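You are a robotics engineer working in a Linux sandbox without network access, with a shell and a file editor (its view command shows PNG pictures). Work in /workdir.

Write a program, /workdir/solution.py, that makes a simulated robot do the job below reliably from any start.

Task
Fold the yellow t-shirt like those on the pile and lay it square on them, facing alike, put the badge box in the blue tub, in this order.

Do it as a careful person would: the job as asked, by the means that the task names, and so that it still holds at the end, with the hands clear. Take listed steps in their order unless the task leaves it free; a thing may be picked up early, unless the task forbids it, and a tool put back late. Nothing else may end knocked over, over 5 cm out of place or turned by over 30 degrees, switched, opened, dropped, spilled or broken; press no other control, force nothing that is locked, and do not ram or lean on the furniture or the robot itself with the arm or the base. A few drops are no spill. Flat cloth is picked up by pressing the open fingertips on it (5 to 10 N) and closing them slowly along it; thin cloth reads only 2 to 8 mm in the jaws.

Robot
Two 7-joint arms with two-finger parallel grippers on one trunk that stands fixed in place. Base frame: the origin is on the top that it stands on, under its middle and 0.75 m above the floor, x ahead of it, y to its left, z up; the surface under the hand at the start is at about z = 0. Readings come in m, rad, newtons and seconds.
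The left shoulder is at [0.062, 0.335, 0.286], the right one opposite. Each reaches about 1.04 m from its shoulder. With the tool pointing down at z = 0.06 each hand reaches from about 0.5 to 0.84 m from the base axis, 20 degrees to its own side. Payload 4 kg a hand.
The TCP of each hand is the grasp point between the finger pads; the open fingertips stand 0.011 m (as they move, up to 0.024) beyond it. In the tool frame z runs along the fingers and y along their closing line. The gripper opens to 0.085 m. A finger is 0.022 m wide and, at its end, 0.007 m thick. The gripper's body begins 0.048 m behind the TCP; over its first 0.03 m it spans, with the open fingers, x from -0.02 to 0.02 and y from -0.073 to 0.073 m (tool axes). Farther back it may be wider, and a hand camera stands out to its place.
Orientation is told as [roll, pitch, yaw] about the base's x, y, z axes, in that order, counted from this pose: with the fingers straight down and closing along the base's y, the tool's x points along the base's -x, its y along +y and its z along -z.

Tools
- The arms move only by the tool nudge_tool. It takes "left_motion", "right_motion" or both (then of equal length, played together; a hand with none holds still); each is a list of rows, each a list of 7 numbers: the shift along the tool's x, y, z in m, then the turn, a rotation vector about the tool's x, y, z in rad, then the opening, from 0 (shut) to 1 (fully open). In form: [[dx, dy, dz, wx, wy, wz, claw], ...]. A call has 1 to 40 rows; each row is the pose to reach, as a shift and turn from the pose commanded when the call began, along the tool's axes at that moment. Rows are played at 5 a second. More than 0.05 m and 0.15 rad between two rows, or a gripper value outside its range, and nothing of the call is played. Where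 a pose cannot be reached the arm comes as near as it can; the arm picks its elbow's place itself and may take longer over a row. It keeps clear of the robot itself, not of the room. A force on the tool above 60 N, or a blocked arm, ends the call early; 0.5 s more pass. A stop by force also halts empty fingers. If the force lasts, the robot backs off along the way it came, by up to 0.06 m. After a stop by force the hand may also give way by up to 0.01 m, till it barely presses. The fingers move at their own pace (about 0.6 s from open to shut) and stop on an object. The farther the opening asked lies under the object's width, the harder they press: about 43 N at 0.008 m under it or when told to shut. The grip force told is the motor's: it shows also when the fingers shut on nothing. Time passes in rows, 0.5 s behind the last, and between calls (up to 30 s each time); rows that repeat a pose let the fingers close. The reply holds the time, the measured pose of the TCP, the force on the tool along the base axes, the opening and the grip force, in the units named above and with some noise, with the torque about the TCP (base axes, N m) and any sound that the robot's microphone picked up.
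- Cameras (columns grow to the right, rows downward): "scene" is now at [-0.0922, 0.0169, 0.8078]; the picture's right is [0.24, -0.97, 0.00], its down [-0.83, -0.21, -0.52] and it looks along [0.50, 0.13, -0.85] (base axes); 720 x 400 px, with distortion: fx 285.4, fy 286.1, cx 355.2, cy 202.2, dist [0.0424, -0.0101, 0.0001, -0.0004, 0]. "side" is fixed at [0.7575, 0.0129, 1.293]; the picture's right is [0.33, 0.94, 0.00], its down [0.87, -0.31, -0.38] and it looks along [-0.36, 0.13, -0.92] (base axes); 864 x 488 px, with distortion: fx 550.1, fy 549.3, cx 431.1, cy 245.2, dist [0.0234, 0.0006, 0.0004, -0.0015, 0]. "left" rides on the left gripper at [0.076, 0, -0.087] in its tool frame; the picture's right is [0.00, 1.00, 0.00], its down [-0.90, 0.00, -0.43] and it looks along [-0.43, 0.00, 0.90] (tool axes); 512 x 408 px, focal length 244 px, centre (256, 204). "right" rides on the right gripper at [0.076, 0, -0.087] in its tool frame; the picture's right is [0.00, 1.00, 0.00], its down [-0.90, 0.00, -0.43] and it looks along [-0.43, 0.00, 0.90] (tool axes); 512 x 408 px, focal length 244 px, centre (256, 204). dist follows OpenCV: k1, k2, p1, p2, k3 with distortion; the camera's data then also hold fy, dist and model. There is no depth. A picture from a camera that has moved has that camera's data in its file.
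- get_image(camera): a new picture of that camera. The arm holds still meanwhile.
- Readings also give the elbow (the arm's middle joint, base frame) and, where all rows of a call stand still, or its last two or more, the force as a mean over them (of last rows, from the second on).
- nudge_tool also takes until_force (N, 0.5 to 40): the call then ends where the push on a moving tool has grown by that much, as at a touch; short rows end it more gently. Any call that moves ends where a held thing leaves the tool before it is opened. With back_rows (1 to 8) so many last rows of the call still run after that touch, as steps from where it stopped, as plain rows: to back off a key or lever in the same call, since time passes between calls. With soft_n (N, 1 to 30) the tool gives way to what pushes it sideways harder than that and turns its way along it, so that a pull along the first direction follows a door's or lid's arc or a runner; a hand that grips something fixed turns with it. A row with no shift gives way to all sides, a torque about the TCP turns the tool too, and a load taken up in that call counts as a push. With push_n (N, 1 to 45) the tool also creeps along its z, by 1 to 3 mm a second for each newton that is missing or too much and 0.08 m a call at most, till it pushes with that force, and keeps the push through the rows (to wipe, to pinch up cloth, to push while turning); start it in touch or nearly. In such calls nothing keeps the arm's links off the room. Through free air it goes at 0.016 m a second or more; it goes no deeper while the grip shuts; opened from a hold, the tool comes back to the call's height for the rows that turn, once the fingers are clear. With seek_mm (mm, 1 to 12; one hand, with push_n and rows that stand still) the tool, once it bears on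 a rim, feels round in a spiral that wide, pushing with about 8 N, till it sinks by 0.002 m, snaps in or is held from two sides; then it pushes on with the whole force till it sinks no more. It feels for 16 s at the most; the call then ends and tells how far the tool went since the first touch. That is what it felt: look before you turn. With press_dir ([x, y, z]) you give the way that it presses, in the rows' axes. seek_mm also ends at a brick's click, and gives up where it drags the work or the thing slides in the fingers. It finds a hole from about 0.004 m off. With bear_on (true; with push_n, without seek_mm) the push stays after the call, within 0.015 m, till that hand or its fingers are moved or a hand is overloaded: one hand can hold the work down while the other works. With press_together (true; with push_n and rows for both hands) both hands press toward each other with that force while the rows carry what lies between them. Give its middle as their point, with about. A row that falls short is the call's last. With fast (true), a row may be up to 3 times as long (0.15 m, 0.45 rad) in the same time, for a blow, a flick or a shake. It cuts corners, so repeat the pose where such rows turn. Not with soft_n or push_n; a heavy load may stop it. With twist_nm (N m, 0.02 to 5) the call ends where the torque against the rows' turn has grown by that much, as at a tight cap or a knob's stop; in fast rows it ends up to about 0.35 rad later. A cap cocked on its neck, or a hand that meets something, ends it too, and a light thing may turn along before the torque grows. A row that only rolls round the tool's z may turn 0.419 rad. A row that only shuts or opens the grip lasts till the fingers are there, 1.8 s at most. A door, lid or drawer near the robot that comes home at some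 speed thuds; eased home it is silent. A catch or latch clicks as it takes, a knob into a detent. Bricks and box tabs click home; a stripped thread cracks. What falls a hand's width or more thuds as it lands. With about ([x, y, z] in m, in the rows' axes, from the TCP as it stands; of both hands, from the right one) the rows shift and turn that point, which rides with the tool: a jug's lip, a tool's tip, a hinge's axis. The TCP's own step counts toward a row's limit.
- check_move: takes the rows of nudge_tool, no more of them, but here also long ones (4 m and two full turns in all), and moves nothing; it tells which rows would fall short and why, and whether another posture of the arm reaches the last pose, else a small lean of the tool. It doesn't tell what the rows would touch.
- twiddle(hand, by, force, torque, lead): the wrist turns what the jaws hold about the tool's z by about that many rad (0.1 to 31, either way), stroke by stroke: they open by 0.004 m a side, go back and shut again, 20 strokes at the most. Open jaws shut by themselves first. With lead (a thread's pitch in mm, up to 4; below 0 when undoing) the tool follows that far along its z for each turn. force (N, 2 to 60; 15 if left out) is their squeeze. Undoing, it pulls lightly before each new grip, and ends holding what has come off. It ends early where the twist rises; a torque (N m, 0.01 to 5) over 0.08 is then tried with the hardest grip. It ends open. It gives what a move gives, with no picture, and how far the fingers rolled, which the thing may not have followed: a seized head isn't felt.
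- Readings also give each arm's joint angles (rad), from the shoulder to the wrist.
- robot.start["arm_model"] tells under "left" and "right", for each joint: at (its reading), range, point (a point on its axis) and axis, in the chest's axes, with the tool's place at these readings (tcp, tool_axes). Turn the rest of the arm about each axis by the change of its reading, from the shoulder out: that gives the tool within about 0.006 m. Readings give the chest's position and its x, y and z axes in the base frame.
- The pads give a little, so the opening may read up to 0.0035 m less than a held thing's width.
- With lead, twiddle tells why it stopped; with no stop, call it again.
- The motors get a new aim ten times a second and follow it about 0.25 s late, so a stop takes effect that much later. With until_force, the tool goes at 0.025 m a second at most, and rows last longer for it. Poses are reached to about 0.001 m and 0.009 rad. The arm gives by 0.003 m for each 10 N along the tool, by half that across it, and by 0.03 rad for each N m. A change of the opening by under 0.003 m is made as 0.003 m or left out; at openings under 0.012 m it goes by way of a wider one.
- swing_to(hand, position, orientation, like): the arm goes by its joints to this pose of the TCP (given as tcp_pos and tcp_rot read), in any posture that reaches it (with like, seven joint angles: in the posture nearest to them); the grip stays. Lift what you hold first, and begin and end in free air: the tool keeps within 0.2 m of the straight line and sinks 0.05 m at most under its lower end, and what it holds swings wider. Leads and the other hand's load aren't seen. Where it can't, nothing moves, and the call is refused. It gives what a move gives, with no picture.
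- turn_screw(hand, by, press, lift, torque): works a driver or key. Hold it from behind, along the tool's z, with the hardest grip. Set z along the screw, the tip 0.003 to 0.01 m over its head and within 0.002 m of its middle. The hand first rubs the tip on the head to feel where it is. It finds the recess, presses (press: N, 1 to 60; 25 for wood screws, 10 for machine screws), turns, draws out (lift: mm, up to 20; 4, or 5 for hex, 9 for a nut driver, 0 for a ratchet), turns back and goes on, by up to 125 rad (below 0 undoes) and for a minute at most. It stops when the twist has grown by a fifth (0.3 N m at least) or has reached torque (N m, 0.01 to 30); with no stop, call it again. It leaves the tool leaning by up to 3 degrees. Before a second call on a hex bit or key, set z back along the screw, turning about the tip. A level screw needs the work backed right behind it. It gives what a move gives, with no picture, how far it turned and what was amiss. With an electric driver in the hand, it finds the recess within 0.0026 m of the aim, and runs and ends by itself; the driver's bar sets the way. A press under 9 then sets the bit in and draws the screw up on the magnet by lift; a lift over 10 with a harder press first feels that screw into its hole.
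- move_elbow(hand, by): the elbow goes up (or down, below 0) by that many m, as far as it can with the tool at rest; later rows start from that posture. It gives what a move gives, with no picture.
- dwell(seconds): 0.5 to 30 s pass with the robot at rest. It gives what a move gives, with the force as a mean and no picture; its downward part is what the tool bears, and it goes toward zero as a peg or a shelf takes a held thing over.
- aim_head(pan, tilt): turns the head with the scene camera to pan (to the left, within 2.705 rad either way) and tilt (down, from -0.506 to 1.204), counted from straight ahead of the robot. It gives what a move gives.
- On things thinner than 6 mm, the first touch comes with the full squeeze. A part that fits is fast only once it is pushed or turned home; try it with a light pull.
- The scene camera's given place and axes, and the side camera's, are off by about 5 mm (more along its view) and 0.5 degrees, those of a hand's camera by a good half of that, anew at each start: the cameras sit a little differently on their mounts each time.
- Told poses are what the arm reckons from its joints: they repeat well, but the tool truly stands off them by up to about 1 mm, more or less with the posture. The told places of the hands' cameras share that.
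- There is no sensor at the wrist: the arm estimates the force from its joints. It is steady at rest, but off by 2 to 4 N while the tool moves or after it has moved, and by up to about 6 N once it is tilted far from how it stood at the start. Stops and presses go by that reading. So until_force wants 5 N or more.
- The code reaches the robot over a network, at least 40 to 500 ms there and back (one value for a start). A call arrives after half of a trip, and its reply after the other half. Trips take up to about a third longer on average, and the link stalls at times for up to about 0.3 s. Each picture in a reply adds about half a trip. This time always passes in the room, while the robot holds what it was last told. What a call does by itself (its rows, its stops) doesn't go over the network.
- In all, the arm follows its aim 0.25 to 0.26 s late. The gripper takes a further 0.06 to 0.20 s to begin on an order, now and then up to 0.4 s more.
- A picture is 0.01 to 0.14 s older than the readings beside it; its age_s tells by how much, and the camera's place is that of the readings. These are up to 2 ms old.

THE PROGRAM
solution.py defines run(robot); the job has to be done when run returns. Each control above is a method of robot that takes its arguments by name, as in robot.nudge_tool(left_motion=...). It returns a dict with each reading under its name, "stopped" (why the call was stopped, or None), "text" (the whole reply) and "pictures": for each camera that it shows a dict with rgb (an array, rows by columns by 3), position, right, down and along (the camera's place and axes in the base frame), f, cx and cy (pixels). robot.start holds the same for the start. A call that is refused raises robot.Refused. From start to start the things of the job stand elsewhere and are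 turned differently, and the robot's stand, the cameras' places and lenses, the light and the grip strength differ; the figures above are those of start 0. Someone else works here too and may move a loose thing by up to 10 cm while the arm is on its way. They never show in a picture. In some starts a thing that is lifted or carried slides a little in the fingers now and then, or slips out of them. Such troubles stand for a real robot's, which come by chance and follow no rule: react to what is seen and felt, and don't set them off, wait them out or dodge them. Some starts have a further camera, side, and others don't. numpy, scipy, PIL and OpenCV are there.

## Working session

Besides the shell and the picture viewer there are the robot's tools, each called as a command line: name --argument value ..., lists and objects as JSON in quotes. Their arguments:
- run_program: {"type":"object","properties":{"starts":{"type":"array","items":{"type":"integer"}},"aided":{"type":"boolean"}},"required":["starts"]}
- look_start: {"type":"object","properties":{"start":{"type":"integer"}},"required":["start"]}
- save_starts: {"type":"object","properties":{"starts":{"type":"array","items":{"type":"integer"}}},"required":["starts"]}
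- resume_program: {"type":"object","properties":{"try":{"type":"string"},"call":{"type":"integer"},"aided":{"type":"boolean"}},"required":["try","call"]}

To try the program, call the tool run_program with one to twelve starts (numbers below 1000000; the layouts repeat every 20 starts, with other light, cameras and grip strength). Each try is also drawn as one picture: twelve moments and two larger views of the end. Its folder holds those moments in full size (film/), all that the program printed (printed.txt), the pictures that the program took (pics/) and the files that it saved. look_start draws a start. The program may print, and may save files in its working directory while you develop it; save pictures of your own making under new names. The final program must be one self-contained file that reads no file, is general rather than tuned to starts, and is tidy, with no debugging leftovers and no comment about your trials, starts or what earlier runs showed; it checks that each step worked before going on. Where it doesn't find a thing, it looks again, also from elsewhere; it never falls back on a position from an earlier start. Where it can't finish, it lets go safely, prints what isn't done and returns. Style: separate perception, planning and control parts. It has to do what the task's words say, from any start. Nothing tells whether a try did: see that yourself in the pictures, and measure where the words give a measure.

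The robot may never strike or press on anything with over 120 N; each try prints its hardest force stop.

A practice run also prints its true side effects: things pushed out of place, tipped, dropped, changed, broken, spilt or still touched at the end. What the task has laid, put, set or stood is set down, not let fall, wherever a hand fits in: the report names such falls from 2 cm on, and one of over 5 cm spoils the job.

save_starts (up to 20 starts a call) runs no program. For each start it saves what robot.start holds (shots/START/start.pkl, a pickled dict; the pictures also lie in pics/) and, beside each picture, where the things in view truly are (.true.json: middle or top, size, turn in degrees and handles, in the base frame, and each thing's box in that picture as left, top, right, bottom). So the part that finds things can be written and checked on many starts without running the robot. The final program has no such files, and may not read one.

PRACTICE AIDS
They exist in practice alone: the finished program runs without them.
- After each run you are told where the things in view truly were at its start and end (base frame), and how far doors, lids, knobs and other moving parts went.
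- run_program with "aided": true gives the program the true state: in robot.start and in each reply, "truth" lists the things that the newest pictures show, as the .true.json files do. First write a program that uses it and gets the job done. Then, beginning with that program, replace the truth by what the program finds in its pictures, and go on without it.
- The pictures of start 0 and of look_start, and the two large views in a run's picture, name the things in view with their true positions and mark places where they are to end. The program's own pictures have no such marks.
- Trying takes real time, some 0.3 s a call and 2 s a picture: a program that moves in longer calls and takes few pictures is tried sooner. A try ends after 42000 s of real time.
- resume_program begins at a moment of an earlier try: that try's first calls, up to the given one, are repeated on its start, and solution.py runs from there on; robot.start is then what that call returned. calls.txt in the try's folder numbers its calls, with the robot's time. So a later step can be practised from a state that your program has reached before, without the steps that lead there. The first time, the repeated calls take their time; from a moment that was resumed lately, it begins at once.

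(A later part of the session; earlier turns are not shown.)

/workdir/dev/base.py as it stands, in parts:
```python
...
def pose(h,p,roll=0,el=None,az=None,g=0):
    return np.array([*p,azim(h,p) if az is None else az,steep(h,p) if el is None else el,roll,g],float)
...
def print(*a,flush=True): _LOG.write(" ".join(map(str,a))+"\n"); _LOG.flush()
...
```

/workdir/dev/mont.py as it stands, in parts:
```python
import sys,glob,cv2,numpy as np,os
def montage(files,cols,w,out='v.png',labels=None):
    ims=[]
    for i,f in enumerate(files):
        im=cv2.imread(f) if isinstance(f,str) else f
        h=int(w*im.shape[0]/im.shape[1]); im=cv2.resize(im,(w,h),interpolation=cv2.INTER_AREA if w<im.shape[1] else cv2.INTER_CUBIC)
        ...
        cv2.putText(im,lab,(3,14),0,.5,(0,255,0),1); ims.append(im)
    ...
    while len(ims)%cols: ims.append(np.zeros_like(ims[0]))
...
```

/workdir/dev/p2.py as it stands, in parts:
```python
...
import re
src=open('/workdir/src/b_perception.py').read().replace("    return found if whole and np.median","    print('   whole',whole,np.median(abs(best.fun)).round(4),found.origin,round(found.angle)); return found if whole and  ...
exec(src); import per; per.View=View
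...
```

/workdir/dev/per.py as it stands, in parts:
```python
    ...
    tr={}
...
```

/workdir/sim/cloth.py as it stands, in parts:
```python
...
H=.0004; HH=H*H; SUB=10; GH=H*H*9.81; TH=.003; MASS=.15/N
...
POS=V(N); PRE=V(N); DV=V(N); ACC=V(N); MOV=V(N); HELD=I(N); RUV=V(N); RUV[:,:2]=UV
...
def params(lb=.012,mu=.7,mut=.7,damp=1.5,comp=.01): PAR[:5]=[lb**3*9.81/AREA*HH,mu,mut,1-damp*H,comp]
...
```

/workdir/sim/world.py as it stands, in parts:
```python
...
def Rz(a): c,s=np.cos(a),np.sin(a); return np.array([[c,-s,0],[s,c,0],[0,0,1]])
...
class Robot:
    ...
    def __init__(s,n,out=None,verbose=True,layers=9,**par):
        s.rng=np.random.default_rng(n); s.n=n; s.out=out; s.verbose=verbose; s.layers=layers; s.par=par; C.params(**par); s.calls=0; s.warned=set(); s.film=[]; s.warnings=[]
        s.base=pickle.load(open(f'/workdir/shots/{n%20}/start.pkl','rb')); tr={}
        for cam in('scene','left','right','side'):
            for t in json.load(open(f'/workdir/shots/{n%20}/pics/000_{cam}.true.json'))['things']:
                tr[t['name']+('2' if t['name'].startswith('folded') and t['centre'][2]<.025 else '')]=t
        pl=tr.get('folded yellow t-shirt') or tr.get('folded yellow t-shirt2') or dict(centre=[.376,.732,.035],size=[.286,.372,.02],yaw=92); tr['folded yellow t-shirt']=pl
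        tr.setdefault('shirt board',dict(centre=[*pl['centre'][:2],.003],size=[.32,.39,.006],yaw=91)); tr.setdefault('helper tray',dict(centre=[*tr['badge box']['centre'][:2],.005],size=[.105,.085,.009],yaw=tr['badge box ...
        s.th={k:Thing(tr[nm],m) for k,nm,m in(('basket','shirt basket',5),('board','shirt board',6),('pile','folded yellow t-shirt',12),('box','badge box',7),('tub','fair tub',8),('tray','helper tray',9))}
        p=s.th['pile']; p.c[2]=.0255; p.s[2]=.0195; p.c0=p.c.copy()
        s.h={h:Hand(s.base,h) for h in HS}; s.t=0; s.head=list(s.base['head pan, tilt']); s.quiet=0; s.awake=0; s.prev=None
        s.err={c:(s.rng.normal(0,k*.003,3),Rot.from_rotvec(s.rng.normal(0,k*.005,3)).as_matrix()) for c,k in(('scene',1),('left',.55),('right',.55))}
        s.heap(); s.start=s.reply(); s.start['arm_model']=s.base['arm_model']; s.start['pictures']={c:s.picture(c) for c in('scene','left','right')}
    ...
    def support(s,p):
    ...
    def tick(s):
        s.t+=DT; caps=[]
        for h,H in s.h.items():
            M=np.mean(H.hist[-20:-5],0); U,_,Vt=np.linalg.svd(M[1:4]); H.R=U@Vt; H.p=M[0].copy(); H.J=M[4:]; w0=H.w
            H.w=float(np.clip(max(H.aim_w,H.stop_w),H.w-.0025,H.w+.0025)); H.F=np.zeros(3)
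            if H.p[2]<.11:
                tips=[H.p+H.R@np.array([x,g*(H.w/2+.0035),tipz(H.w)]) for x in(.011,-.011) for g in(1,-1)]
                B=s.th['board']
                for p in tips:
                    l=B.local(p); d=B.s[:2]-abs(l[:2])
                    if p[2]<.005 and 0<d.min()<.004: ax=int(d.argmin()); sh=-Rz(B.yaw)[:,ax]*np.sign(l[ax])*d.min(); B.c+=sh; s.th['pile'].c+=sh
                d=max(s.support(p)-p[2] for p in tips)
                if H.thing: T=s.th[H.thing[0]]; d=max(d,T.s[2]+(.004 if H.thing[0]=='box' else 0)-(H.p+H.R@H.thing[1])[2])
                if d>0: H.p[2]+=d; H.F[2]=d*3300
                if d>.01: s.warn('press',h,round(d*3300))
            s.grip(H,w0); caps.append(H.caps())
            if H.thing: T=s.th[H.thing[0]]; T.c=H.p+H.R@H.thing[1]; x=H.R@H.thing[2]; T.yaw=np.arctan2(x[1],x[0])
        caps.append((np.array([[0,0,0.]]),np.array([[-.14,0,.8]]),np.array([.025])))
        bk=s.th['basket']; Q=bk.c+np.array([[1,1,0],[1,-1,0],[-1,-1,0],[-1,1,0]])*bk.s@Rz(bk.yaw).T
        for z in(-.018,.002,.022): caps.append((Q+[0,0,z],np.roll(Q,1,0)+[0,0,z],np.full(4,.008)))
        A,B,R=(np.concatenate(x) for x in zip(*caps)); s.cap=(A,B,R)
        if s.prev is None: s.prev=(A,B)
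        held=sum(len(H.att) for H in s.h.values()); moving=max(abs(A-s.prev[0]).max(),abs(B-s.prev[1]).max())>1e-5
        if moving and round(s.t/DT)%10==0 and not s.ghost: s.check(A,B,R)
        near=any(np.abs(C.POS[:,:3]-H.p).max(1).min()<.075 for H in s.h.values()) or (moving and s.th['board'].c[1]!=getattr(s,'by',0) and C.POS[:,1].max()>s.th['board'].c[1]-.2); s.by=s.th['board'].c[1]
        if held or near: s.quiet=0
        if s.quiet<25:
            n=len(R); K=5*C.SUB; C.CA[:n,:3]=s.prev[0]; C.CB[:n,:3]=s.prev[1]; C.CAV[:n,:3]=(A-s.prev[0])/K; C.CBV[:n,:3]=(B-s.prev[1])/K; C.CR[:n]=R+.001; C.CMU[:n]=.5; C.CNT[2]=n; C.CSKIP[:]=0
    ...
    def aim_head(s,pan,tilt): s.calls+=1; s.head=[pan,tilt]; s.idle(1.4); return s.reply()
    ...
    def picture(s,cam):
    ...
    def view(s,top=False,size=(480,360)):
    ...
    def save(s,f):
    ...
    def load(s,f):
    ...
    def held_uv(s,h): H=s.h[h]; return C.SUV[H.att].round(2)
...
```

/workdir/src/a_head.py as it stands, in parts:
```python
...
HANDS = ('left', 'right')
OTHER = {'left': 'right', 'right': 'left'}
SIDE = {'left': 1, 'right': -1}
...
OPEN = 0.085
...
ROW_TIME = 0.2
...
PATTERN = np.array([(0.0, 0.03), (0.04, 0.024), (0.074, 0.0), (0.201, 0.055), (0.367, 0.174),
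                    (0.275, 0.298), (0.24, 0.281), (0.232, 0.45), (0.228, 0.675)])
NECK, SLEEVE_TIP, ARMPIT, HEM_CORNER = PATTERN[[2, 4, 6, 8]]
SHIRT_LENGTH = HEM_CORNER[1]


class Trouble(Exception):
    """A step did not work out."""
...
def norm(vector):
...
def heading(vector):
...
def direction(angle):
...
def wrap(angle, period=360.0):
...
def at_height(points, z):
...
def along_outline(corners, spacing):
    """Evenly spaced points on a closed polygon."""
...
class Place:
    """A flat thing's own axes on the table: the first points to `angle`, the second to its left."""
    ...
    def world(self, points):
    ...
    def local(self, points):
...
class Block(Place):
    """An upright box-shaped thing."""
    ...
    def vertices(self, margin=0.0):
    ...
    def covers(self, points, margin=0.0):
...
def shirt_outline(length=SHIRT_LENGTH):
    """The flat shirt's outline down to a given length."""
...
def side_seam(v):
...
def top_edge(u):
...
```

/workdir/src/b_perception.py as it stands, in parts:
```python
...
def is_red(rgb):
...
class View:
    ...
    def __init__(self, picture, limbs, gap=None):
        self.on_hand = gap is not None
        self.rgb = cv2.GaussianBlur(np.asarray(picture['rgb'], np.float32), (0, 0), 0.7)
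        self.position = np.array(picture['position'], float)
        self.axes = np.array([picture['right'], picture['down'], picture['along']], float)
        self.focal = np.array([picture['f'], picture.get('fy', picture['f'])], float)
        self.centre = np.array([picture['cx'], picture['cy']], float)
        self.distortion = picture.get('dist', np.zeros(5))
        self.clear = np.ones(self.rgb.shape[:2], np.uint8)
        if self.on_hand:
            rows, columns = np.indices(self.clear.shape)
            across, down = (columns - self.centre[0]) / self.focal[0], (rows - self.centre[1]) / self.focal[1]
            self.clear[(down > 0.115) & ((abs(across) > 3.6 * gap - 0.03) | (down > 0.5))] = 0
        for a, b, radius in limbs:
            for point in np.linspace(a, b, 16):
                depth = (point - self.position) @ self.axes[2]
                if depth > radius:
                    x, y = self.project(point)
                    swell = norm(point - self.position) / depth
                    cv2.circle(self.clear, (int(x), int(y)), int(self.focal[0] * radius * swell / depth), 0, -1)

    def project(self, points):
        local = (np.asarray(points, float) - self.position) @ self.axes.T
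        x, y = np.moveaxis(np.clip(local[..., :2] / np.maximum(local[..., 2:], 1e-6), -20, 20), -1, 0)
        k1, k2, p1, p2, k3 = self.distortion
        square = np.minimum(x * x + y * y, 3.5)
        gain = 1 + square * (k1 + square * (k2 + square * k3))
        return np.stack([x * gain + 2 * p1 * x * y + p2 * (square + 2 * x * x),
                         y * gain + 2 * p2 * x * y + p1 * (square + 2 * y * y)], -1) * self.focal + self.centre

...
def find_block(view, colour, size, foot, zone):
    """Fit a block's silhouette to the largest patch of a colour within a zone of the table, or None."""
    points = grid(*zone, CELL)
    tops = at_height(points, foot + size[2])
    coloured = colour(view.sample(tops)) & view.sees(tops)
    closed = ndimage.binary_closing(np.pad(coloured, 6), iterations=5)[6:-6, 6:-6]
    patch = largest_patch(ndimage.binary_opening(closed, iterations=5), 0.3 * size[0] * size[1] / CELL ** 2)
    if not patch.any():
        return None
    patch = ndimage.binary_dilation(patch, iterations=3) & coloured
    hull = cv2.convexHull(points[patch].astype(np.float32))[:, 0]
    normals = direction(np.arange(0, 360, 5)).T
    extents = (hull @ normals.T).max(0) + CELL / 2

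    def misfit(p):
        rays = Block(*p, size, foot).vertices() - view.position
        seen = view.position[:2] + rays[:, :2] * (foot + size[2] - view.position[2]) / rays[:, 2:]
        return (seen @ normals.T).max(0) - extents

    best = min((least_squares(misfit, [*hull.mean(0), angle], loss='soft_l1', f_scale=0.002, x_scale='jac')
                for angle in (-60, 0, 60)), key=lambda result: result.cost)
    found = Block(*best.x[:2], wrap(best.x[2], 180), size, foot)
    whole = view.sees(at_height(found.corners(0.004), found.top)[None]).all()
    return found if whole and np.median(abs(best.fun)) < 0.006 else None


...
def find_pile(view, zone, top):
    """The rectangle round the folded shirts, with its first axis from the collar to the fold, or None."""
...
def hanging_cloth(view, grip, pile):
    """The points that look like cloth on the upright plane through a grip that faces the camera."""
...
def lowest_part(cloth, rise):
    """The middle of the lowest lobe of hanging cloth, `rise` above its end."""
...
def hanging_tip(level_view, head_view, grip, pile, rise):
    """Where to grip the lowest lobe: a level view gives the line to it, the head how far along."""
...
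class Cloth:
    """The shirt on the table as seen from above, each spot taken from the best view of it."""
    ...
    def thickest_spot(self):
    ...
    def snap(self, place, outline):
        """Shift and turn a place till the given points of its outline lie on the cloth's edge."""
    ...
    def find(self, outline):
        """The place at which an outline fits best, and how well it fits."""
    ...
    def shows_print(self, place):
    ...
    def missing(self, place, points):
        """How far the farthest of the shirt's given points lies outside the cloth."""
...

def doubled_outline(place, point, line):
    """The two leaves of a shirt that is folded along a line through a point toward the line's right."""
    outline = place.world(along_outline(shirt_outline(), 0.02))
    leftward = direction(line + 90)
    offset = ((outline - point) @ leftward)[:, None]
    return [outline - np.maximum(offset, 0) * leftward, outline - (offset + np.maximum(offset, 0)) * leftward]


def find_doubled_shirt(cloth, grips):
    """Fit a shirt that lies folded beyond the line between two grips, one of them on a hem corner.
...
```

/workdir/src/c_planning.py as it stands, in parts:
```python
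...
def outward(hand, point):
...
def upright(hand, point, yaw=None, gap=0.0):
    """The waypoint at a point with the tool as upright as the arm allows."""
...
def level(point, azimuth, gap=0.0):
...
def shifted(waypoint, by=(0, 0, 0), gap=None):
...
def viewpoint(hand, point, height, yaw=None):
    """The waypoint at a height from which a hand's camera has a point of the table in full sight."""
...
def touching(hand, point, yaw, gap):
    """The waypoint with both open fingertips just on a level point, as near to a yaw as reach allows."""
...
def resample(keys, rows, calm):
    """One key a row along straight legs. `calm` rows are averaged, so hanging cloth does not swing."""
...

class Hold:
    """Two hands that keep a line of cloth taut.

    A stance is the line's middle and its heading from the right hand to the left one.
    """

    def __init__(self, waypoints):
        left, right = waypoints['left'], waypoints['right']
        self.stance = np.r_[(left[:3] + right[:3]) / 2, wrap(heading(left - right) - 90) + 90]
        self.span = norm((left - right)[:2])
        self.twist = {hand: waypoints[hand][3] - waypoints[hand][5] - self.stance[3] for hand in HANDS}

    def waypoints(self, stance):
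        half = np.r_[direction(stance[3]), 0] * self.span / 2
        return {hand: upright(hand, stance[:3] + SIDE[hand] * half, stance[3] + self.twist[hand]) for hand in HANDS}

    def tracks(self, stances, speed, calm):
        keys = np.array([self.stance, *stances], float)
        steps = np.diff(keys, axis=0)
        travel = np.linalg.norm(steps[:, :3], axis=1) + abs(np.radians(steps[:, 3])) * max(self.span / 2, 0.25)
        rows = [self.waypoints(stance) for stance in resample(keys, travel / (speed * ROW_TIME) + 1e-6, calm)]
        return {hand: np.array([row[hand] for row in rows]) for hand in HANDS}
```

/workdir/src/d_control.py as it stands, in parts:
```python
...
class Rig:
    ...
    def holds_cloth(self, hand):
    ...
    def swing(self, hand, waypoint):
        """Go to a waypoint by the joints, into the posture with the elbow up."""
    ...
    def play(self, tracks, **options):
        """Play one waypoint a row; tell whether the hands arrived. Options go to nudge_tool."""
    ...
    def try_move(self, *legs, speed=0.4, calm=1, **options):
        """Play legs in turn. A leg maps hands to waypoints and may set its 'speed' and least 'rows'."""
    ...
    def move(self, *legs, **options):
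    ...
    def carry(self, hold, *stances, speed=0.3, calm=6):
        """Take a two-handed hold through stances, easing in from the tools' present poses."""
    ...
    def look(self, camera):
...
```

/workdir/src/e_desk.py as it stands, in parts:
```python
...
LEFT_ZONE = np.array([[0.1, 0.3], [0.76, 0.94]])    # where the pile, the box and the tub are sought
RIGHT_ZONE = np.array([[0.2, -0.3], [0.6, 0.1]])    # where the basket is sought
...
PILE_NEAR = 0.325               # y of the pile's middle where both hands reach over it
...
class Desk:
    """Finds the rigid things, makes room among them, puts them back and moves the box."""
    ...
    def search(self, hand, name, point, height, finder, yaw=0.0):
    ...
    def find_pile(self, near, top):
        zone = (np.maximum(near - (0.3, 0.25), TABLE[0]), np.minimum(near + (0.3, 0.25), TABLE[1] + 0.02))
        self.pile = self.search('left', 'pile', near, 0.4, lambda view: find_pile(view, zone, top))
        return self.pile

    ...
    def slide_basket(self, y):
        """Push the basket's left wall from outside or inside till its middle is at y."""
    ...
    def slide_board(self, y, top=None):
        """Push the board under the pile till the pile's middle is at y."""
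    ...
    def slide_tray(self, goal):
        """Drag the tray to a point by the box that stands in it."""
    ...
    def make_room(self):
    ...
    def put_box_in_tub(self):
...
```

```bash
cd /workdir; python - <<'EOF'
s=open('src/b_perception.py').read()
s=s.replace("""        rays = Block(*p, size, foot).vertices() - view.position""","""        rays = Block(*p[:3], size, foot).vertices() - view.position""")
s=s.replace("        return (seen @ normals.T).max(0) - extents\n","        return (seen @ normals.T).max(0) - p[3] - extents     # p[3] allows for blur and round corners\n")
s=s.replace("[*hull.mean(0), angle], loss","[*hull.mean(0), angle, 0], loss")
s=s.replace("np.median(abs(best.fun)) < 0.006 else None","np.median(abs(best.fun)) < 0.004 and abs(best.x[3]) < 0.09 * size[0] else None")
open('src/b_perception.py','w').write(s)
s=open('src/e_desk.py').read()
s=s.replace("self.pile = self.search('left', 'pile', near, 0.4, lambda view: find_pile(view, zone, top))","self.pile = self.search('left', 'pile', near, 0.4, lambda view: find_pile(view, zone, top), 90.0)")
open('src/e_desk.py','w').write(s)

s=open('src/c_planning.py').read()
a=s.index("class Hold:")
s=s[:a]+'''class Hold:
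    """Two hands that keep a line of cloth taut.

    A stance is the line's middle and its heading from the right hand to the left one. `twist` is
    each tool's yaw from that heading.
    """

    def __init__(self, waypoints):
        left, right = waypoints['left'], waypoints['right']
        self.stance = np.r_[(left[:3] + right[:3]) / 2, wrap(heading(left - right) - 90) + 90]
        self.span = norm((left - right)[:2])
        self.twist = {hand: waypoints[hand][3] - waypoints[hand][5] - self.stance[3] for hand in HANDS}

    def waypoints(self, stance, wider=0.0):
        half = np.r_[direction(stance[3]), 0] * (self.span + wider) / 2
        return {hand: upright(hand, stance[:3] + SIDE[hand] * half, stance[3] + self.twist[hand]) for hand in HANDS}

    def tracks(self, stances, speed, calm):
        keys = np.array([self.stance, *stances], float)
        steps = np.diff(keys, axis=0)
        travel = np.linalg.norm(steps[:, :3], axis=1) + abs(np.radians(steps[:, 3])) * max(self.span / 2, 0.25)
        rows = [self.waypoints(stance) for stance in resample(keys, travel / (speed * ROW_TIME) + 1e-6, calm)]
        return {hand: np.array([row[hand] for row in rows]) for hand in HANDS}


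def hanging_pose(hand, z):
    """Where one hand holds the shirt up, in sight of the head and in reach of the other hand."""
    return upright(hand, (0.60, 0.08 * SIDE[hand], z))


def reaching_in(hand, point, back, gap):
    """The level pose, some way back from a point, from which a hand takes hanging cloth."""
    azimuth = -65.0 * SIDE[hand]
    return level(np.asarray(point) - back * np.r_[direction(azimuth), 0], azimuth, gap)


def wheel(start, end, riser):
    """Legs that turn the line between two grips over, without slack or strain; `riser` goes up."""
    sinker = OTHER[riser]
    lines = [pose[riser][:3] - pose[sinker][:3] for pose in (start, end)]
    angles = [np.arctan2(line[1] * SIDE[riser], -line[2]) for line in lines]
    legs = []
    for share in np.linspace(0, 1, 5)[1:]:
        leg = {hand: start[hand] + share * (end[hand] - start[hand]) for hand in HANDS}
        middle = (leg[riser][:3] + leg[sinker][:3]) / 2
        angle = np.interp(share, (0, 1), angles)
        half = np.interp(share, (0, 1), [norm(line[1:]) / 2 for line in lines])
        for hand, sign in ((riser, 1), (sinker, -1)):
            leg[hand][1:3] = middle[1:] + sign * half * np.array([np.sin(angle) * SIDE[riser], -np.cos(angle)])
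        legs.append(leg)
    return legs


def sleeve_spot(cloth, place, side):
    """Where to pinch a sleeve's top edge, and the yaw that closes the jaws along that edge."""
    ends = place.world([(u * side, top_edge(u)) for u in (SLEEVE_GRIP - 0.01, SLEEVE_GRIP + 0.01)])
    outward_way = direction(heading(ends[1] - ends[0]) - 90 * side)
    return cloth.edge(ends.mean(0), outward_way, 0.04) - 0.017 * outward_way, heading(outward_way)


def hem_spot(cloth, place, side):
    """Where to pinch a hem corner, and the yaw that closes the jaws along the hem."""
    along, across = place.axes[1], side * place.axes[0]
    spot = place.world((HEM_CORNER - (0.034, 0.018)) * (side, 1))
    spot = cloth.edge(spot, along, 0.04) - 0.018 * along
    return cloth.edge(spot, across, 0.06) - 0.034 * across, heading(along)


def zigzag(pile, grips):
    """Stances that let the half-folded shirt down on the pile with both sides tucked under.

    `grips` are the two pinches in the shirt's own coordinates. The long side hangs lowest: its sleeve
    lands first and is laid out to the pile's edge, then the hands come back over it.
    """
    target = Place(*pile.world((-pile.size[0] / 2, 0)), pile.angle - 90)
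    u, v = np.mean(grips, 0)
    edge = pile.size[1] / 2
    hanging = u + SLEEVE_TIP[0]
    path = [(SLEEVE_TIP[0] - 2 * edge, hanging + 0.03), (SLEEVE_TIP[0] - 2 * edge, hanging),
            (-edge - 0.01, u + edge - 0.045), (0.0, u - 0.02), (edge - 0.025, 0.02), (edge - 0.02, 0.012)]
    return [np.r_[target.world((across, v)), pile.top + height, wrap(pile.angle - 90) + 90] for across, height in path]


'''
open('src/c_planning.py','w').write(s)
s=open('src/a_head.py').read()
s=s.replace("SHIRT_LENGTH = HEM_CORNER[1]\n","SHIRT_LENGTH = HEM_CORNER[1]\nSLEEVE_GRIP = 0.25              # u at which a sleeve's top edge is pinched\n")
open('src/a_head.py','w').write(s)
EOF
cat > src/f_shirt.py <<'EOF'
# ================================================================ the job: the shirt

PINCH_GAP, PINCH_FORCE = 0.05, 8.0
NEAR_X = 0.215                  # x at which the hands end when they lay the shirt toward the robot
RIGHT_END = -0.225              # y from which the spread shirt lies
FOLD_X = 0.43                   # x of the half-folded shirt's middle
DIAGONAL = 0.68                 # a shirt that hangs this long is held by a corner
TUCK = 0.02                     # cloth taken up by a pinch and the round of a fold


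class Folder:
    """Spreads the shirt out, folds it and lays it on the pile."""

    def __init__(self, rig, desk):
        self.rig, self.desk = rig, desk

    # ---------------------------------------------------------------- gripping

    def require(self, *hands):
        if not all(self.rig.holds_cloth(hand) for hand in hands):
            raise Trouble('the shirt is not in the fingers')

    def pinch(self, spots, height=0.0):
        """Press the open fingertips on flat cloth and close them along it. Spots: hand -> (point, yaw)."""
        down = {hand: touching(hand, at_height(point, height + 0.004), yaw, PINCH_GAP)
                for hand, (point, yaw) in spots.items()}
        self.rig.hop({hand: shifted(down[hand], (0, 0, 0.04)) for hand in down}, {**down, 'speed': 0.1})
        gaps = PINCH_GAP * np.array([1, 1, 0.75, 0.5, 0.25, 0])
        self.rig.play({hand: np.array([shifted(down[hand], gap=gap) for gap in gaps]) for hand in down},
                      push_n=PINCH_FORCE)
        self.require(*down)

    def release(self, *hands):
        loose = {hand: shifted(self.rig.now[hand], gap=0.04) for hand in hands}
        self.rig.move(loose, {'rows': 1}, {hand: shifted(loose[hand], (0, 0, 0.11)) for hand in hands}, speed=0.25)

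    def put_down(self):
        """Lower whatever the hands hold to the table's middle and let go of it."""
        hands = [hand for hand in HANDS if self.rig.holds_cloth(hand)]
        if hands:
            spots = {hand: (0.45, -0.02 + 0.12 * SIDE[hand] * (len(hands) - 1)) for hand in hands}
            high = max(0.3, *(self.rig.tip(hand)[2] for hand in hands))
            for hand in set(HANDS) - set(hands):
                self.rig.hop({hand: upright(hand, (0.42, 0.45 * SIDE[hand], 0.35), gap=OPEN)})
            self.rig.try_move(*({hand: upright(hand, (*spots[hand], z)) for hand in hands} for z in (high, 0.05)))
        self.release(*HANDS)

    def survey(self):
        """Look at the table with both hands and the head."""
        self.rig.hop({hand: viewpoint(hand, np.array([0.43, y]), 0.42, -90.0 * SIDE[hand])
                      for hand, y in (('left', 0.31), ('right', -0.09))})
        return Cloth([self.rig.look(camera) for camera in (*HANDS, 'scene')], self.desk.pile)

    # ---------------------------------------------------------------- from a heap to two corners

    def pick_up(self, cloth):
        """Take the heap by a fold on its top; give the hand that has it."""
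        hand = 'left' if cloth.thickest_spot()[1] > 0.15 else 'right'
        self.rig.hop({OTHER[hand]: reaching_in(OTHER[hand], (0.6, 0.1 * SIDE[OTHER[hand]], 0.35), 0.2, OPEN),
                      hand: viewpoint(hand, cloth.thickest_spot(), 0.33)})
        spot = Cloth([self.rig.look(hand)], self.desk.pile, 0.05).thickest_spot()
        for z in (0.085, 0.055, 0.025) if self.desk.basket.covers(spot) else ():
            down = upright(hand, at_height(spot, z), gap=0.06)
            self.rig.move({hand: shifted(down, (0, 0, 0.08))}, {hand: down}, {hand: shifted(down, gap=0)}, speed=0.3)
            if self.rig.holds_cloth(hand):
                return hand
        self.pinch({hand: (spot, outward(hand, spot))})
        return hand

    def find_tip(self, holder):
        """Bring the free hand's camera level with the lowest lobe; give its place once it is still."""
        rig, taker, last = self.rig, OTHER[holder], None
        for _ in range(8):
            self.require(holder)
            head = rig.look('scene')
            hanging = hanging_cloth(head, rig.tip(holder), self.desk.pile)
            if not len(hanging):
                continue
            rough = lowest_part(hanging, 0.02)
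            if not -0.03 < rough[2] - rig.tip(taker)[2] - 0.03 < 0.06:
                rig.move({taker: reaching_in(taker, at_height(rig.tip(holder), max(rough[2] - 0.05, 0.12)), 0.17, OPEN)})
                continue
            tip = hanging_tip(rig.look(taker), head, rig.tip(holder), self.desk.pile, 0.022)
            if tip is not None and last is not None and norm(tip - last) < 0.015:
                return (tip + last) / 2
            last = tip
        if last is None:
            raise Trouble('the end of the hanging shirt is not to be seen')
        return last

    def take_tip(self, holder):
        """Grip the lowest lobe of the hanging shirt with the free hand."""
        rig, taker = self.rig, OTHER[holder]
        for depth in (0.02, 0.035, 0.03):
            tip = self.find_tip(holder)
            there = reaching_in(taker, tip, -depth, OPEN)
            rig.move({taker: reaching_in(taker, tip, 0.08, OPEN)}, {taker: there, 'speed': 0.2},
                     {taker: shifted(there, gap=0)})
            if rig.holds_cloth(taker):
                return
            rig.move({taker: reaching_in(taker, tip - (0, 0, 0.05), 0.17, OPEN)})
        raise Trouble('the end of the hanging shirt cannot be gripped')

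    def hand_over(self, holder):
        """Raise the lower grip over the upper one, which then lets go."""
        rig, riser = self.rig, OTHER[holder]
        length = norm(rig.tip(holder) - rig.tip(riser)) - 0.03
        top = hanging_pose(riser, 0.97)
        below = top[:3] + length * np.array([0, 0.2 * SIDE[holder], -0.98])
        end = {riser: top, holder: reaching_in(holder, below, 0.0, 0.0)}
        rig.move(*wheel(rig.now, end, riser), speed=0.35, calm=5)
        rig.move({holder: shifted(end[holder], gap=OPEN)}, {'rows': 2},
                 {holder: reaching_in(holder, below, 0.15, OPEN)},
                 {holder: reaching_in(holder, at_height(top, 0.2), 0.17, OPEN)})

    def take_corners(self, holder):
        """Regrip by the lowest point till the hands have two opposite corners, and hold them level."""
        rig = self.rig
        high = upright(holder, at_height(rig.tip(holder), 0.6))
        rig.move({holder: high}, {holder: hanging_pose(holder, 0.88)}, speed=0.35, calm=6)
        for regrips in range(5):
            self.take_tip(holder)
            length = norm(rig.tip('left') - rig.tip('right'))
            if regrips and length > DIAGONAL - 0.02 * (regrips - 1):
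                break
            self.hand_over(holder)
            holder = OTHER[holder]
        else:
            raise Trouble('the shirt does not unfurl')
        end = {hand: upright(hand, (0.70, 0.155 + SIDE[hand] * length / 2, 0.55), -90.0 * SIDE[hand]) for hand in HANDS}
        rig.move(*wheel(rig.now, end, OTHER[holder]), speed=0.35, calm=5)
        self.require(*HANDS)

    # ---------------------------------------------------------------- spreading

    def take_side(self):
        """Lay the shirt doubled along its diagonal, keep the hem corner and pinch the sleeve on its side."""
        rig = self.rig
        hold = Hold(rig.now)
        rig.carry(hold, (0.73, 0.155, 0.5, 90), (NEAR_X, 0.155, 0.015, 90), calm=3)
        cloth = Cloth([rig.look('scene')], self.desk.pile)
        match, hem_hand, place, side, angle = find_doubled_shirt(cloth, {hand: rig.tip(hand) for hand in HANDS})
        if match < 0.7 or angle < 25:
            raise Trouble('the shirt is not held by a hem corner and the sleeve across')
        hand = OTHER[hem_hand]
        self.release(hand)
        rig.hop({hand: viewpoint(hand, place.world((side * 0.25, 0.16)), 0.3)})
        cloth = Cloth([rig.look(hand)], self.desk.pile)
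        sleeve = along_outline(PATTERN * (side, 1), 0.008)
        place = cloth.snap(place, sleeve[(abs(sleeve[:, 0]) > 0.16) & (sleeve[:, 1] < 0.42)])
        self.pinch({hand: sleeve_spot(cloth, place, side)})
        hold = Hold(rig.now)
        hold.twist[hem_hand] = -90.0 * SIDE[hem_hand] - 90
        return hold, hem_hand

    def spread(self, hold, hem_hand):
        """Lift the shirt by one side and lay it out toward the robot."""
        rig = self.rig
        y = RIGHT_END + hold.span / 2 + (0.1 if hem_hand == 'left' else 0.015)
        line = 90 + 2 * SIDE[hem_hand]
        x, _, _, turn = hold.stance
        rig.carry(hold, (max(x, 0.45), y, 0.3, (turn + line) / 2), (0.62, y, 0.66, line), (0.8, y, 0.63, line))
        self.require(*HANDS)
        rig.try_move(hold.waypoints(hold.stance, 0.05), speed=0.025, until_force=6)
        hold.span = Hold(rig.now).span - 0.006
        rig.carry(hold, (NEAR_X + 0.015, y, 0.025, line), (NEAR_X, y, 0.01, line), calm=3)
        self.release(*HANDS)

    def take_far_side(self, cloth, place):
        """Pinch the hem corner and the sleeve on the side away from the robot."""
        side = np.sign(place.axes[0, 0])
        hem_hand = 'left' if place.axes[1, 1] > 0 else 'right'
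        self.pinch({hem_hand: hem_spot(cloth, place, side), OTHER[hem_hand]: sleeve_spot(cloth, place, side)})
        return Hold(self.rig.now), hem_hand

    # ---------------------------------------------------------------- folding

    def fold_in_half(self, cloth, place):
        """Lift the shirt by both side seams and lay it down with the lower half underneath."""
        length = self.desk.pile.size[0] + TUCK
        spots = {}
        for hand in HANDS:
            across = SIDE[hand] * place.axes[0]
            seam = cloth.edge(place.world((SIDE[hand] * side_seam(length), length)), across)
            spots[hand] = (seam - 0.016 * across, place.angle)
        self.pinch(spots)
        hold = Hold(self.rig.now)
        x, y, _, line = hold.stance
        self.rig.carry(hold, (x, y, 0.2, line), (FOLD_X, y, length + 0.05, line), (FOLD_X, 0.0, length + 0.05, 0),
                       (FOLD_X, RIGHT_END - 0.025, length + 0.03, 0))
        self.require(*HANDS)
        end = RIGHT_END + length - 0.015
        self.rig.carry(hold, (FOLD_X, end - 0.015, 0.025, 0), (FOLD_X, end, 0.01, 0), speed=0.25, calm=3)
        self.release(*HANDS)

    def lay_on_pile(self, cloth, place):
        """Pinch both layers along one side fold and let the shirt down on the pile in a zigzag."""
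        rig, pile = self.rig, self.desk.pile
        u = pile.size[1] / 2 + TUCK
        length = place.local(cloth.edge(place.world((u, pile.size[0])), place.axes[1]))[1]
        grips = np.array([(u, SHIRT_LENGTH + TUCK - 2 * length + 0.14), (u, length - 0.022)])
        grips[0, 1] = max(2 * length - SHIRT_LENGTH + TUCK, top_edge(u)) + 0.025
        self.pinch({hand: (place.world(grip), place.angle + 90) for hand, grip in zip(('right', 'left'), grips)})
        hold = Hold(rig.now)
        x, y, _, line = hold.stance
        stances = zigzag(pile, grips)
        high = stances[0][2]
        rig.carry(hold, (x - 0.05, y, 0.2, line), (x - 0.12, y, high, line), stances[0], speed=0.25)
        self.require(*HANDS)
        rig.carry(hold, *stances[1:], speed=0.2, calm=2)
        self.release(*HANDS)

    # ---------------------------------------------------------------- the whole fold

    def next_step(self):
        """Do what the shirt, as it lies, needs next; tell whether it is then on the pile."""
        cloth, desk = self.survey(), self.desk
        if not cloth.area:
            raise Trouble('the shirt is not to be seen')
        state, place = assess(cloth, desk.pile)
        if state == 'halved':
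            desk.slide_board(PILE_NEAR)
            self.lay_on_pile(cloth, place)
            return True
        if 'pile' in desk.homes:
            desk.slide_board(desk.homes['pile'][1])
        if state == 'flat':
            self.fold_in_half(cloth, place)
        elif state == 'open':
            self.spread(*self.take_far_side(cloth, place))
        else:
            self.take_corners(self.pick_up(cloth))
            self.spread(*self.take_side())
        return False

    def fold(self):
        for _ in range(14):
            try:
                if self.next_step():
                    return
            except Trouble as trouble:
                print(f'Trying again: {trouble}.')
                self.put_down()
        raise Trouble('the shirt could not be folded')


# ================================================================ the job

def run(robot):
    rig = Rig(robot)
    desk = Desk(rig)
    folder = Folder(rig, desk)
    rig.swing('right', viewpoint('right', RIGHT_ZONE.mean(0), 0.42, 0.0))
    rig.swing('left', viewpoint('left', LEFT_ZONE.mean(0) + (0.17, 0), 0.36, 0.0))
    rig.aim_head((0.55, 0.085, 0.07))
    desk.survey()
    desk.make_room()
    folder.fold()
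    rig.hop({'right': upright('right', (0.42, -0.3, 0.3), gap=OPEN)})
    desk.slide_board(desk.homes['pile'][1], desk.pile.top + 0.025)
    desk.slide_basket(desk.homes['basket'][1])
    if 'tray' in desk.homes:
        desk.slide_tray(desk.homes['tray'])
    desk.put_box_in_tub()
    rig.hop({hand: upright(hand, (0.42, 0.35 * SIDE[hand], 0.35), gap=OPEN) for hand in HANDS})
EOF
python - <<'EOF'
s=open('/workdir/src/f_shirt.py').read()
s=s.replace("""        grips = np.array([(u, SHIRT_LENGTH + TUCK - 2 * length + 0.14), (u, length - 0.022)])
        grips[0, 1] = max(2 * length - SHIRT_LENGTH + TUCK, top_edge(u)) + 0.025
""","""        hidden_hem = 2 * length - SHIRT_LENGTH + TUCK
        grips = np.array([(u, max(hidden_hem, top_edge(u)) + 0.025), (u, length - 0.022)])
""")
open('/workdir/src/f_shirt.py','w').write(s)
s=open('/workdir/src/b_perception.py').read()
s=s.replace('''def doubled_outline(''','''def assess(cloth, pile):
    """How the shirt lies, and its place: 'halved', 'flat' (print up), 'open' (spread somehow) or 'heap'."""
    place, match = cloth.find(shirt_outline(pile.size[0]))
    if match > 0.83 and cloth.shows_print(place) and abs(wrap(place.angle)) < 25:
        return 'halved', place
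    place, match = cloth.find(shirt_outline())
    if match < 0.7 or abs(wrap(place.angle, 180)) > 25:
        return 'heap', None
    body = np.array([(0.07, 0.015), (0.19, 0.065), (0.22, 0.4), (0.215, 0.66)])
    whole = cloth.missing(place, np.vstack([body, body * (-1, 1)])) < 0.015
    return 'flat' if match > 0.83 and whole and cloth.shows_print(place) else 'open', place


def doubled_outline(''')
open('/workdir/src/b_perception.py','w').write(s)

s=open('/workdir/sim/world.py').read()
s=s.replace("""                d=max(s.support(p)-p[2] for p in tips)
""","""                K=s.th['basket']
                for p in tips:
                    l=K.local(p); d=l[1]-K.s[1]; side=getattr(H,'wall',0)
                    if p[2]<.06 and abs(l[0])<K.s[0] and abs(d)<.07:
                        if not side: H.wall=side=np.sign(d)
                        if d*side<0:
                            sh=np.array([0,d,0]); inside=(abs(K.local(C.POS[:,:3]))[:,:2]<K.s[:2]).all(1).mean()>.8; K.c+=sh
                            if inside: C.POS[:,1]+=d
                d=max(s.support(p)-p[2] for p in tips)
""")
s=s.replace("""            if H.p[2]<.11:
""","""            if H.p[2]>.08: H.wall=0
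            if H.p[2]<.11:
""")
s=s.replace("""T.yaw=np.arctan2(x[1],x[0])
""","""T.yaw=np.arctan2(x[1],x[0])
        Y,X=s.th['tray'],s.th['box']; l=Y.local(X.c)
        if X.c[2]<.022 and (abs(l[:2])<(.02,.022)).all(): Y.c+=Rz(Y.yaw)@np.r_[l[:2]-np.clip(l[:2],(-.012,-.014),(.012,.014)),0]
""")
# a pile that looks like the real one
s=s.replace("p=s.th['pile']; p.c[2]=.0255; p.s[2]=.0195;","p=s.th['pile']; p.c[2]=.0255; p.s[:]=.139,.178,.0195; p.c[0]+=.005;")
open('/workdir/sim/world.py','w').write(s)
EOF
cat > sim/go.py <<'EOF'
"""run the whole program in the stand-in"""
import os,sys,time,shutil,glob,traceback,re
os.environ['OMP_NUM_THREADS']=os.environ['OPENBLAS_NUM_THREADS']='1'
from world import *
cv2.setNumThreads(1)
import mont
np.set_printoptions(precision=3,suppress=True,linewidth=200)
for _f in sorted(glob.glob('/workdir/src/?_*.py')): exec(compile(open(_f).read(),os.path.basename(_f),'exec'))
def brief(x):
    if isinstance(x,Block): return f'B({x.origin} {x.angle:.0f} {x.size})'
    if isinstance(x,Place): return f'P({x.origin} {x.angle:.0f})'
    if isinstance(x,(tuple,list)): return '('+','.join(map(brief,x))+')'
    if isinstance(x,float): return f'{x:.3f}'
    return str(x) if isinstance(x,(str,int,np.ndarray,type(None),np.bool_)) else ''
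R=None; STOP=[None]
class Stop(BaseException): pass
def trace(owner,name,state=False):
    get=(lambda:getattr(owner,name)) if owner else (lambda:globals()[name]); fn=get()
    def w(*a,**k):
        if state: checkpoint(name,a[0])
        try: r=fn(*a,**k)
        except Trouble as e: print(f'[{R.calls}] t={R.t:.0f} {name} TROUBLE {e}'); raise
        print(f'[{R.calls}] t={R.t:.0f}/{R.awake:.0f} {name} {brief(r)}',*([{h:R.held_uv(h).mean(0).tolist() and np.round(R.held_uv(h).mean(0),2).tolist() for h in HANDS if len(R.h[h].att)}] if owner is Folder else []))
        if name==STOP[0]: raise Stop()
        return r
    setattr(owner,name,w) if owner else globals().__setitem__(name,w)
def checkpoint(name,f):
    R.save(f'{R.out}/ck{R.calls:03d}.pkl'); pickle.dump(({k:v for k,v in f.desk.__dict__.items() if k!='rig'},f.rig.now),open(f'{R.out}/ck{R.calls:03d}.st','wb'))
for n in('pick_up','find_tip','take_tip','hand_over','take_corners','take_side','spread','take_far_side','fold_in_half','lay_on_pile','pinch','put_down'): trace(Folder,n)
trace(Folder,'next_step',True)
for n in('survey','slide_basket','slide_board','slide_tray','put_box_in_tub'): trace(Desk,n)
for n in('assess','find_doubled_shirt'): trace(None,n)
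def outline(res=.002):
    P=C.POS[:,:2]; o=P.min(0)-.02; m=np.zeros((np.ptp(P,axis=0)[::-1]/res+21).astype(int),np.uint8)
    for t in C.TRI: cv2.fillConvexPoly(m,np.rint((P[t]-o)/res).astype(np.int32),1)
    return m,o,res
def score(r):
    T=r.th['pile']; L=T.local(C.POS[:,:3]); a=np.c_[-L[:,1],L[:,0]]; n=T.local(r.point(0,.03))
    print('RESULT x',a[:,0].min().round(3),a[:,0].max().round(3),'y',a[:,1].min().round(3),a[:,1].max().round(3),'size',np.ptp(a,axis=0),'neck',np.array([-n[1],n[0]]),'top',C.POS[:,2].max().round(3))
    print({k:(np.round(T.c-T.c0,3).tolist()) for k,T in r.th.items()})
def go(n,stop=None,ck=None,tag='',**par):
    global R; out=f'/workdir/sim/o/{n}{tag}'; STOP[0]=stop
    if ck: state=open(ck[:-3]+'st','rb').read(); shutil.copy(ck,f'/tmp/ck{os.getpid()}.pkl')
    shutil.rmtree(out,ignore_errors=True); os.makedirs(out); R=Robot(n,out=out,**par); t=time.time()
    try:
        if ck:
            R.load(f'/tmp/ck{os.getpid()}.pkl'); C.params(**{**R.par,**par}); rig=Rig(R); d,rig.now=pickle.loads(state); desk=Desk(rig); desk.__dict__.update(d); Folder(rig,desk).fold()
        else: run(R)
    except Stop: pass
    except Exception: traceback.print_exc(file=sys.stdout)
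    score(R); print('wall',round(time.time()-t),'sim',round(R.t),'awake',round(R.awake)); return R
if __name__=='__main__':
    go(int(sys.argv[1]),**eval('dict('+','.join(sys.argv[2:])+')'))
EOF
cd sim; timeout 500 python go.py 3 "stop='spread'" 2>&1 | tail -60
```

```text
[15] t=25 survey TROUBLE the badge box is not to be seen
Traceback (most recent call last):
  File "/workdir/sim/go.py", line 48, in go
    else: run(R)
          ~~~^^^
  File "f_shirt.py", line 256, in run
  File "/workdir/sim/go.py", line 21, in w
    try: r=fn(*a,**k)
           ~~^^^^^^^^
  File "e_desk.py", line 65, in survey
  File "e_desk.py", line 49, in find_box
    except Stop: pass
                   ^^
  File "e_desk.py", line 45, in find_small_thing
    try:
    
  File "e_desk.py", line 27, in search
    def checkpoint(name,f):
            ^^^^^^^^^^^^^^^
Trouble: the badge box is not to be seen
RESULT x -0.126 0.126 y -0.966 -0.719 size [0.252 0.247] neck [ 0.026 -0.826] top 0.094
{'basket': [0.0, 0.0, 0.0], 'board': [0.0, 0.0, 0.0], 'pile': [0.0, 0.0, 0.0], 'box': [0.0, 0.0, 0.0], 'tub': [0.0, 0.0, 0.0], 'tray': [0.0, 0.0, 0.0]}
wall 2 sim 25 awake 1
```

```bash
cd /workdir/sim; python mont.py 3 512 'o/3/0*.png'
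```

```text
(no output)
```

View /workdir/sim/v.png

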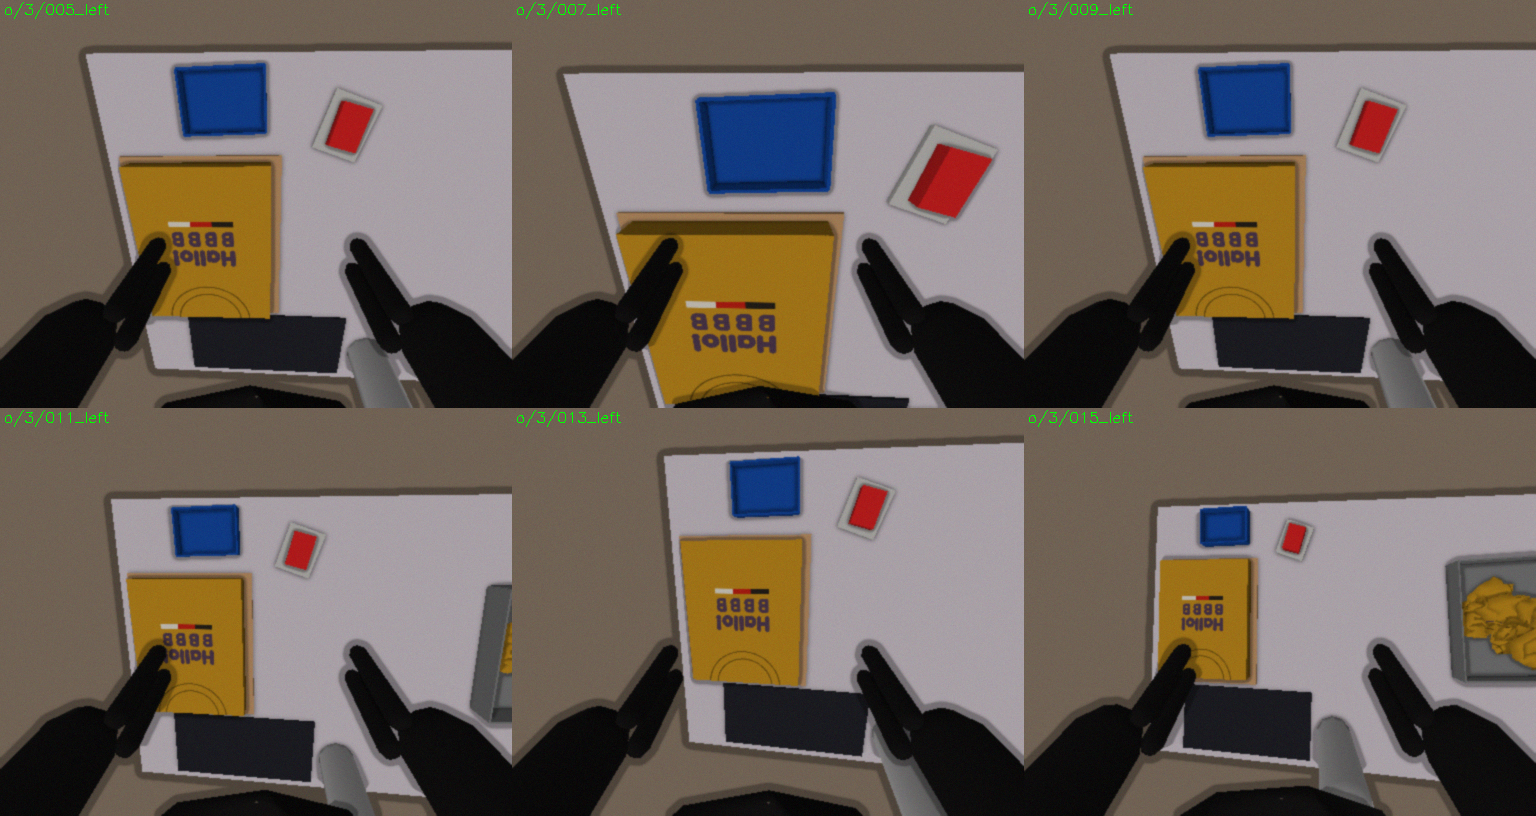

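```bash
cd /workdir/dev; cat > p2.py <<'EOF'
from per import *
import re
src=open('/workdir/src/b_perception.py').read().replace("    return found if whole and np.median","    print('   whole',whole,np.median(abs(best.fun)).round(4),best.x); return found if whole and np.median")
exec(src); import per; per.View=View
Z=((.1,.3),(.76,.94))
for f in ['/workdir/sim/o/3/009_left.png','/workdir/sim/o/3/011_left.png','/workdir/runs/005_start3/pics/008_left.png','/workdir/runs/004_start1/pics/018_left.png','/workdir/runs/004_start1/pics/024_side.png']:
    print(f); v=load(f); find_block(v,is_red,BOX,0.004,Z);find_block(v,is_blue,TUB,0,Z); print(is_red(v.rgb).sum())
EOF
python p2.py
```

```text
/workdir/sim/o/3/009_left.png
   whole True 0.0008 [  0.629   0.458 -15.32    0.001]
   whole True 0.001 [ 0.671  0.677 92.234  0.003]
1678
/workdir/sim/o/3/011_left.png
   whole True 0.0006 [  0.63    0.458 -15.602   0.   ]
   whole True 0.0008 [ 0.671  0.675 92.214  0.003]
892
/workdir/runs/005_start3/pics/008_left.png
   whole True 0.0013 [  0.631   0.462 -12.991   0.003]
   whole False 0.004 [ 0.666  0.659 82.812  0.021]
3005
/workdir/runs/004_start1/pics/018_left.png
   whole True 0.0014 [ 0.652  0.506 78.369  0.004]
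2331
/workdir/runs/004_start1/pics/024_side.png
   whole True 0.001 [  0.643   0.505 -98.103   0.004]
   whole True 0.0015 [  0.639   0.706 -91.322   0.007]
1355
```

```bash
cd /workdir; python - <<'EOF'
s=open('src/b_perception.py').read()
a=s.index("        self.clear = np.ones(self.rgb.shape[:2], np.uint8)"); b=s.index("    def project(self")
s=s[:a]+'''        height, width = self.rgb.shape[:2]
        pixels = np.dstack(np.meshgrid(np.arange(1.5, width, 4), np.arange(1.5, height, 4)))
        flat = cv2.undistortPoints(((pixels - self.centre) / self.focal).reshape(-1, 1, 2), np.eye(3), self.distortion)
        across, down = np.moveaxis(flat.reshape(pixels.shape), -1, 0)
        rays = np.dstack([across, down, np.ones_like(down)]) @ self.axes
        rays /= np.linalg.norm(rays, axis=-1, keepdims=True)
        hidden = np.zeros(down.shape, bool)
        if self.on_hand:
            hidden = (down > 0.115) & ((abs(across) > 3.6 * gap - 0.03) | (down > 0.5))
        for a, b, radius in limbs:
            for offset in np.linspace(a, b, 12) - self.position:
                hidden |= rays @ offset > np.sqrt(max(offset @ offset - radius ** 2, 0))
        self.clear = cv2.resize(np.uint8(~hidden), (width, height), interpolation=cv2.INTER_NEAREST)

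'''+s[b:]
s=s.replace("self.distortion = picture.get('dist', np.zeros(5))","self.distortion = np.array(picture.get('dist', np.zeros(5)), float)")
open('src/b_perception.py','w').write(s)
s=open('sim/go.py').read()
s=s.replace("compile(open(_f).read(),os.path.basename(_f),'exec')","compile(open(_f).read(),_f,'exec')")
open('sim/go.py','w').write(s)
EOF
cd sim; (timeout 500 python go.py 3 "stop='spread'" > a.txt 2>&1 &  timeout 500 python go.py 6 "stop='spread'" > b.txt 2>&1; wait); tail -50 a.txt; tail -50 b.txt
```

```text
[19] t=32/1 survey None
!! [37] t=56.2 hand touches box 3
!! [40] t=63.8 hand touches tub 0
!! [49] t=76.6 hand touches box 3
!! [52] t=84.6 hand touches tub 0
!! [64] t=105.4 hand touches tub 0
[65] t=110 slide_tray TROUBLE the tray does not slide
Traceback (most recent call last):
  File "/workdir/sim/go.py", line 48, in go
    else: run(R)
          ~~~^^^
  File "/workdir/src/f_shirt.py", line 257, in run
    desk.make_room()
    ~~~~~~~~~~~~~~^^
  File "/workdir/src/e_desk.py", line 134, in make_room
    self.slide_tray(np.array([max(self.tray.origin[0], board_end + 0.025 + extent[0]),
    ~~~~~~~~~~~~~~~^^^^^^^^^^^^^^^^^^^^^^^^^^^^^^^^^^^^^^^^^^^^^^^^^^^^^^^^^^^^^^^^^^^
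  File "/workdir/sim/go.py", line 21, in w
    try: r=fn(*a,**k)
           ~~^^^^^^^^
  File "/workdir/src/e_desk.py", line 127, in slide_tray
    raise Trouble('the tray does not slide')
Trouble: the tray does not slide
RESULT x -0.126 0.126 y -0.966 -0.719 size [0.252 0.247] neck [ 0.026 -0.826] top 0.094
{'basket': [0.0, 0.0, 0.0], 'board': [0.0, 0.0, 0.0], 'pile': [0.0, 0.0, 0.0], 'box': [0.051, 0.069, 0.0], 'tub': [0.0, 0.0, 0.0], 'tray': [0.045, 0.08, 0.0]}
wall 11 sim 110 awake 1
[19] t=32/1 survey None
!! [27] t=41.0 hand touches box 3
!! [37] t=57.0 hand touches box 3
!! [47] t=70.8 hand touches box 3
!! [57] t=85.2 hand touches box 3
[59] t=90 slide_tray TROUBLE the tray does not slide
Traceback (most recent call last):
  File "/workdir/sim/go.py", line 48, in go
    else: run(R)
          ~~~^^^
  File "/workdir/src/f_shirt.py", line 257, in run
    desk.make_room()
    ~~~~~~~~~~~~~~^^
  File "/workdir/src/e_desk.py", line 134, in make_room
    self.slide_tray(np.array([max(self.tray.origin[0], board_end + 0.025 + extent[0]),
    ~~~~~~~~~~~~~~~^^^^^^^^^^^^^^^^^^^^^^^^^^^^^^^^^^^^^^^^^^^^^^^^^^^^^^^^^^^^^^^^^^^
  File "/workdir/sim/go.py", line 21, in w
    try: r=fn(*a,**k)
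           ~~^^^^^^^^
  File "/workdir/src/e_desk.py", line 127, in slide_tray
    raise Trouble('the tray does not slide')
Trouble: the tray does not slide
RESULT x -0.155 0.08 y -0.936 -0.742 size [0.235 0.194] neck [-0.016 -0.881] top 0.088
{'basket': [0.0, 0.0, 0.0], 'board': [0.0, 0.0, 0.0], 'pile': [0.0, 0.0, 0.0], 'box': [0.083, 0.091, 0.0], 'tub': [0.0, 0.0, 0.0], 'tray': [0.085, 0.078, 0.0]}
wall 8 sim 90 awake 1
```

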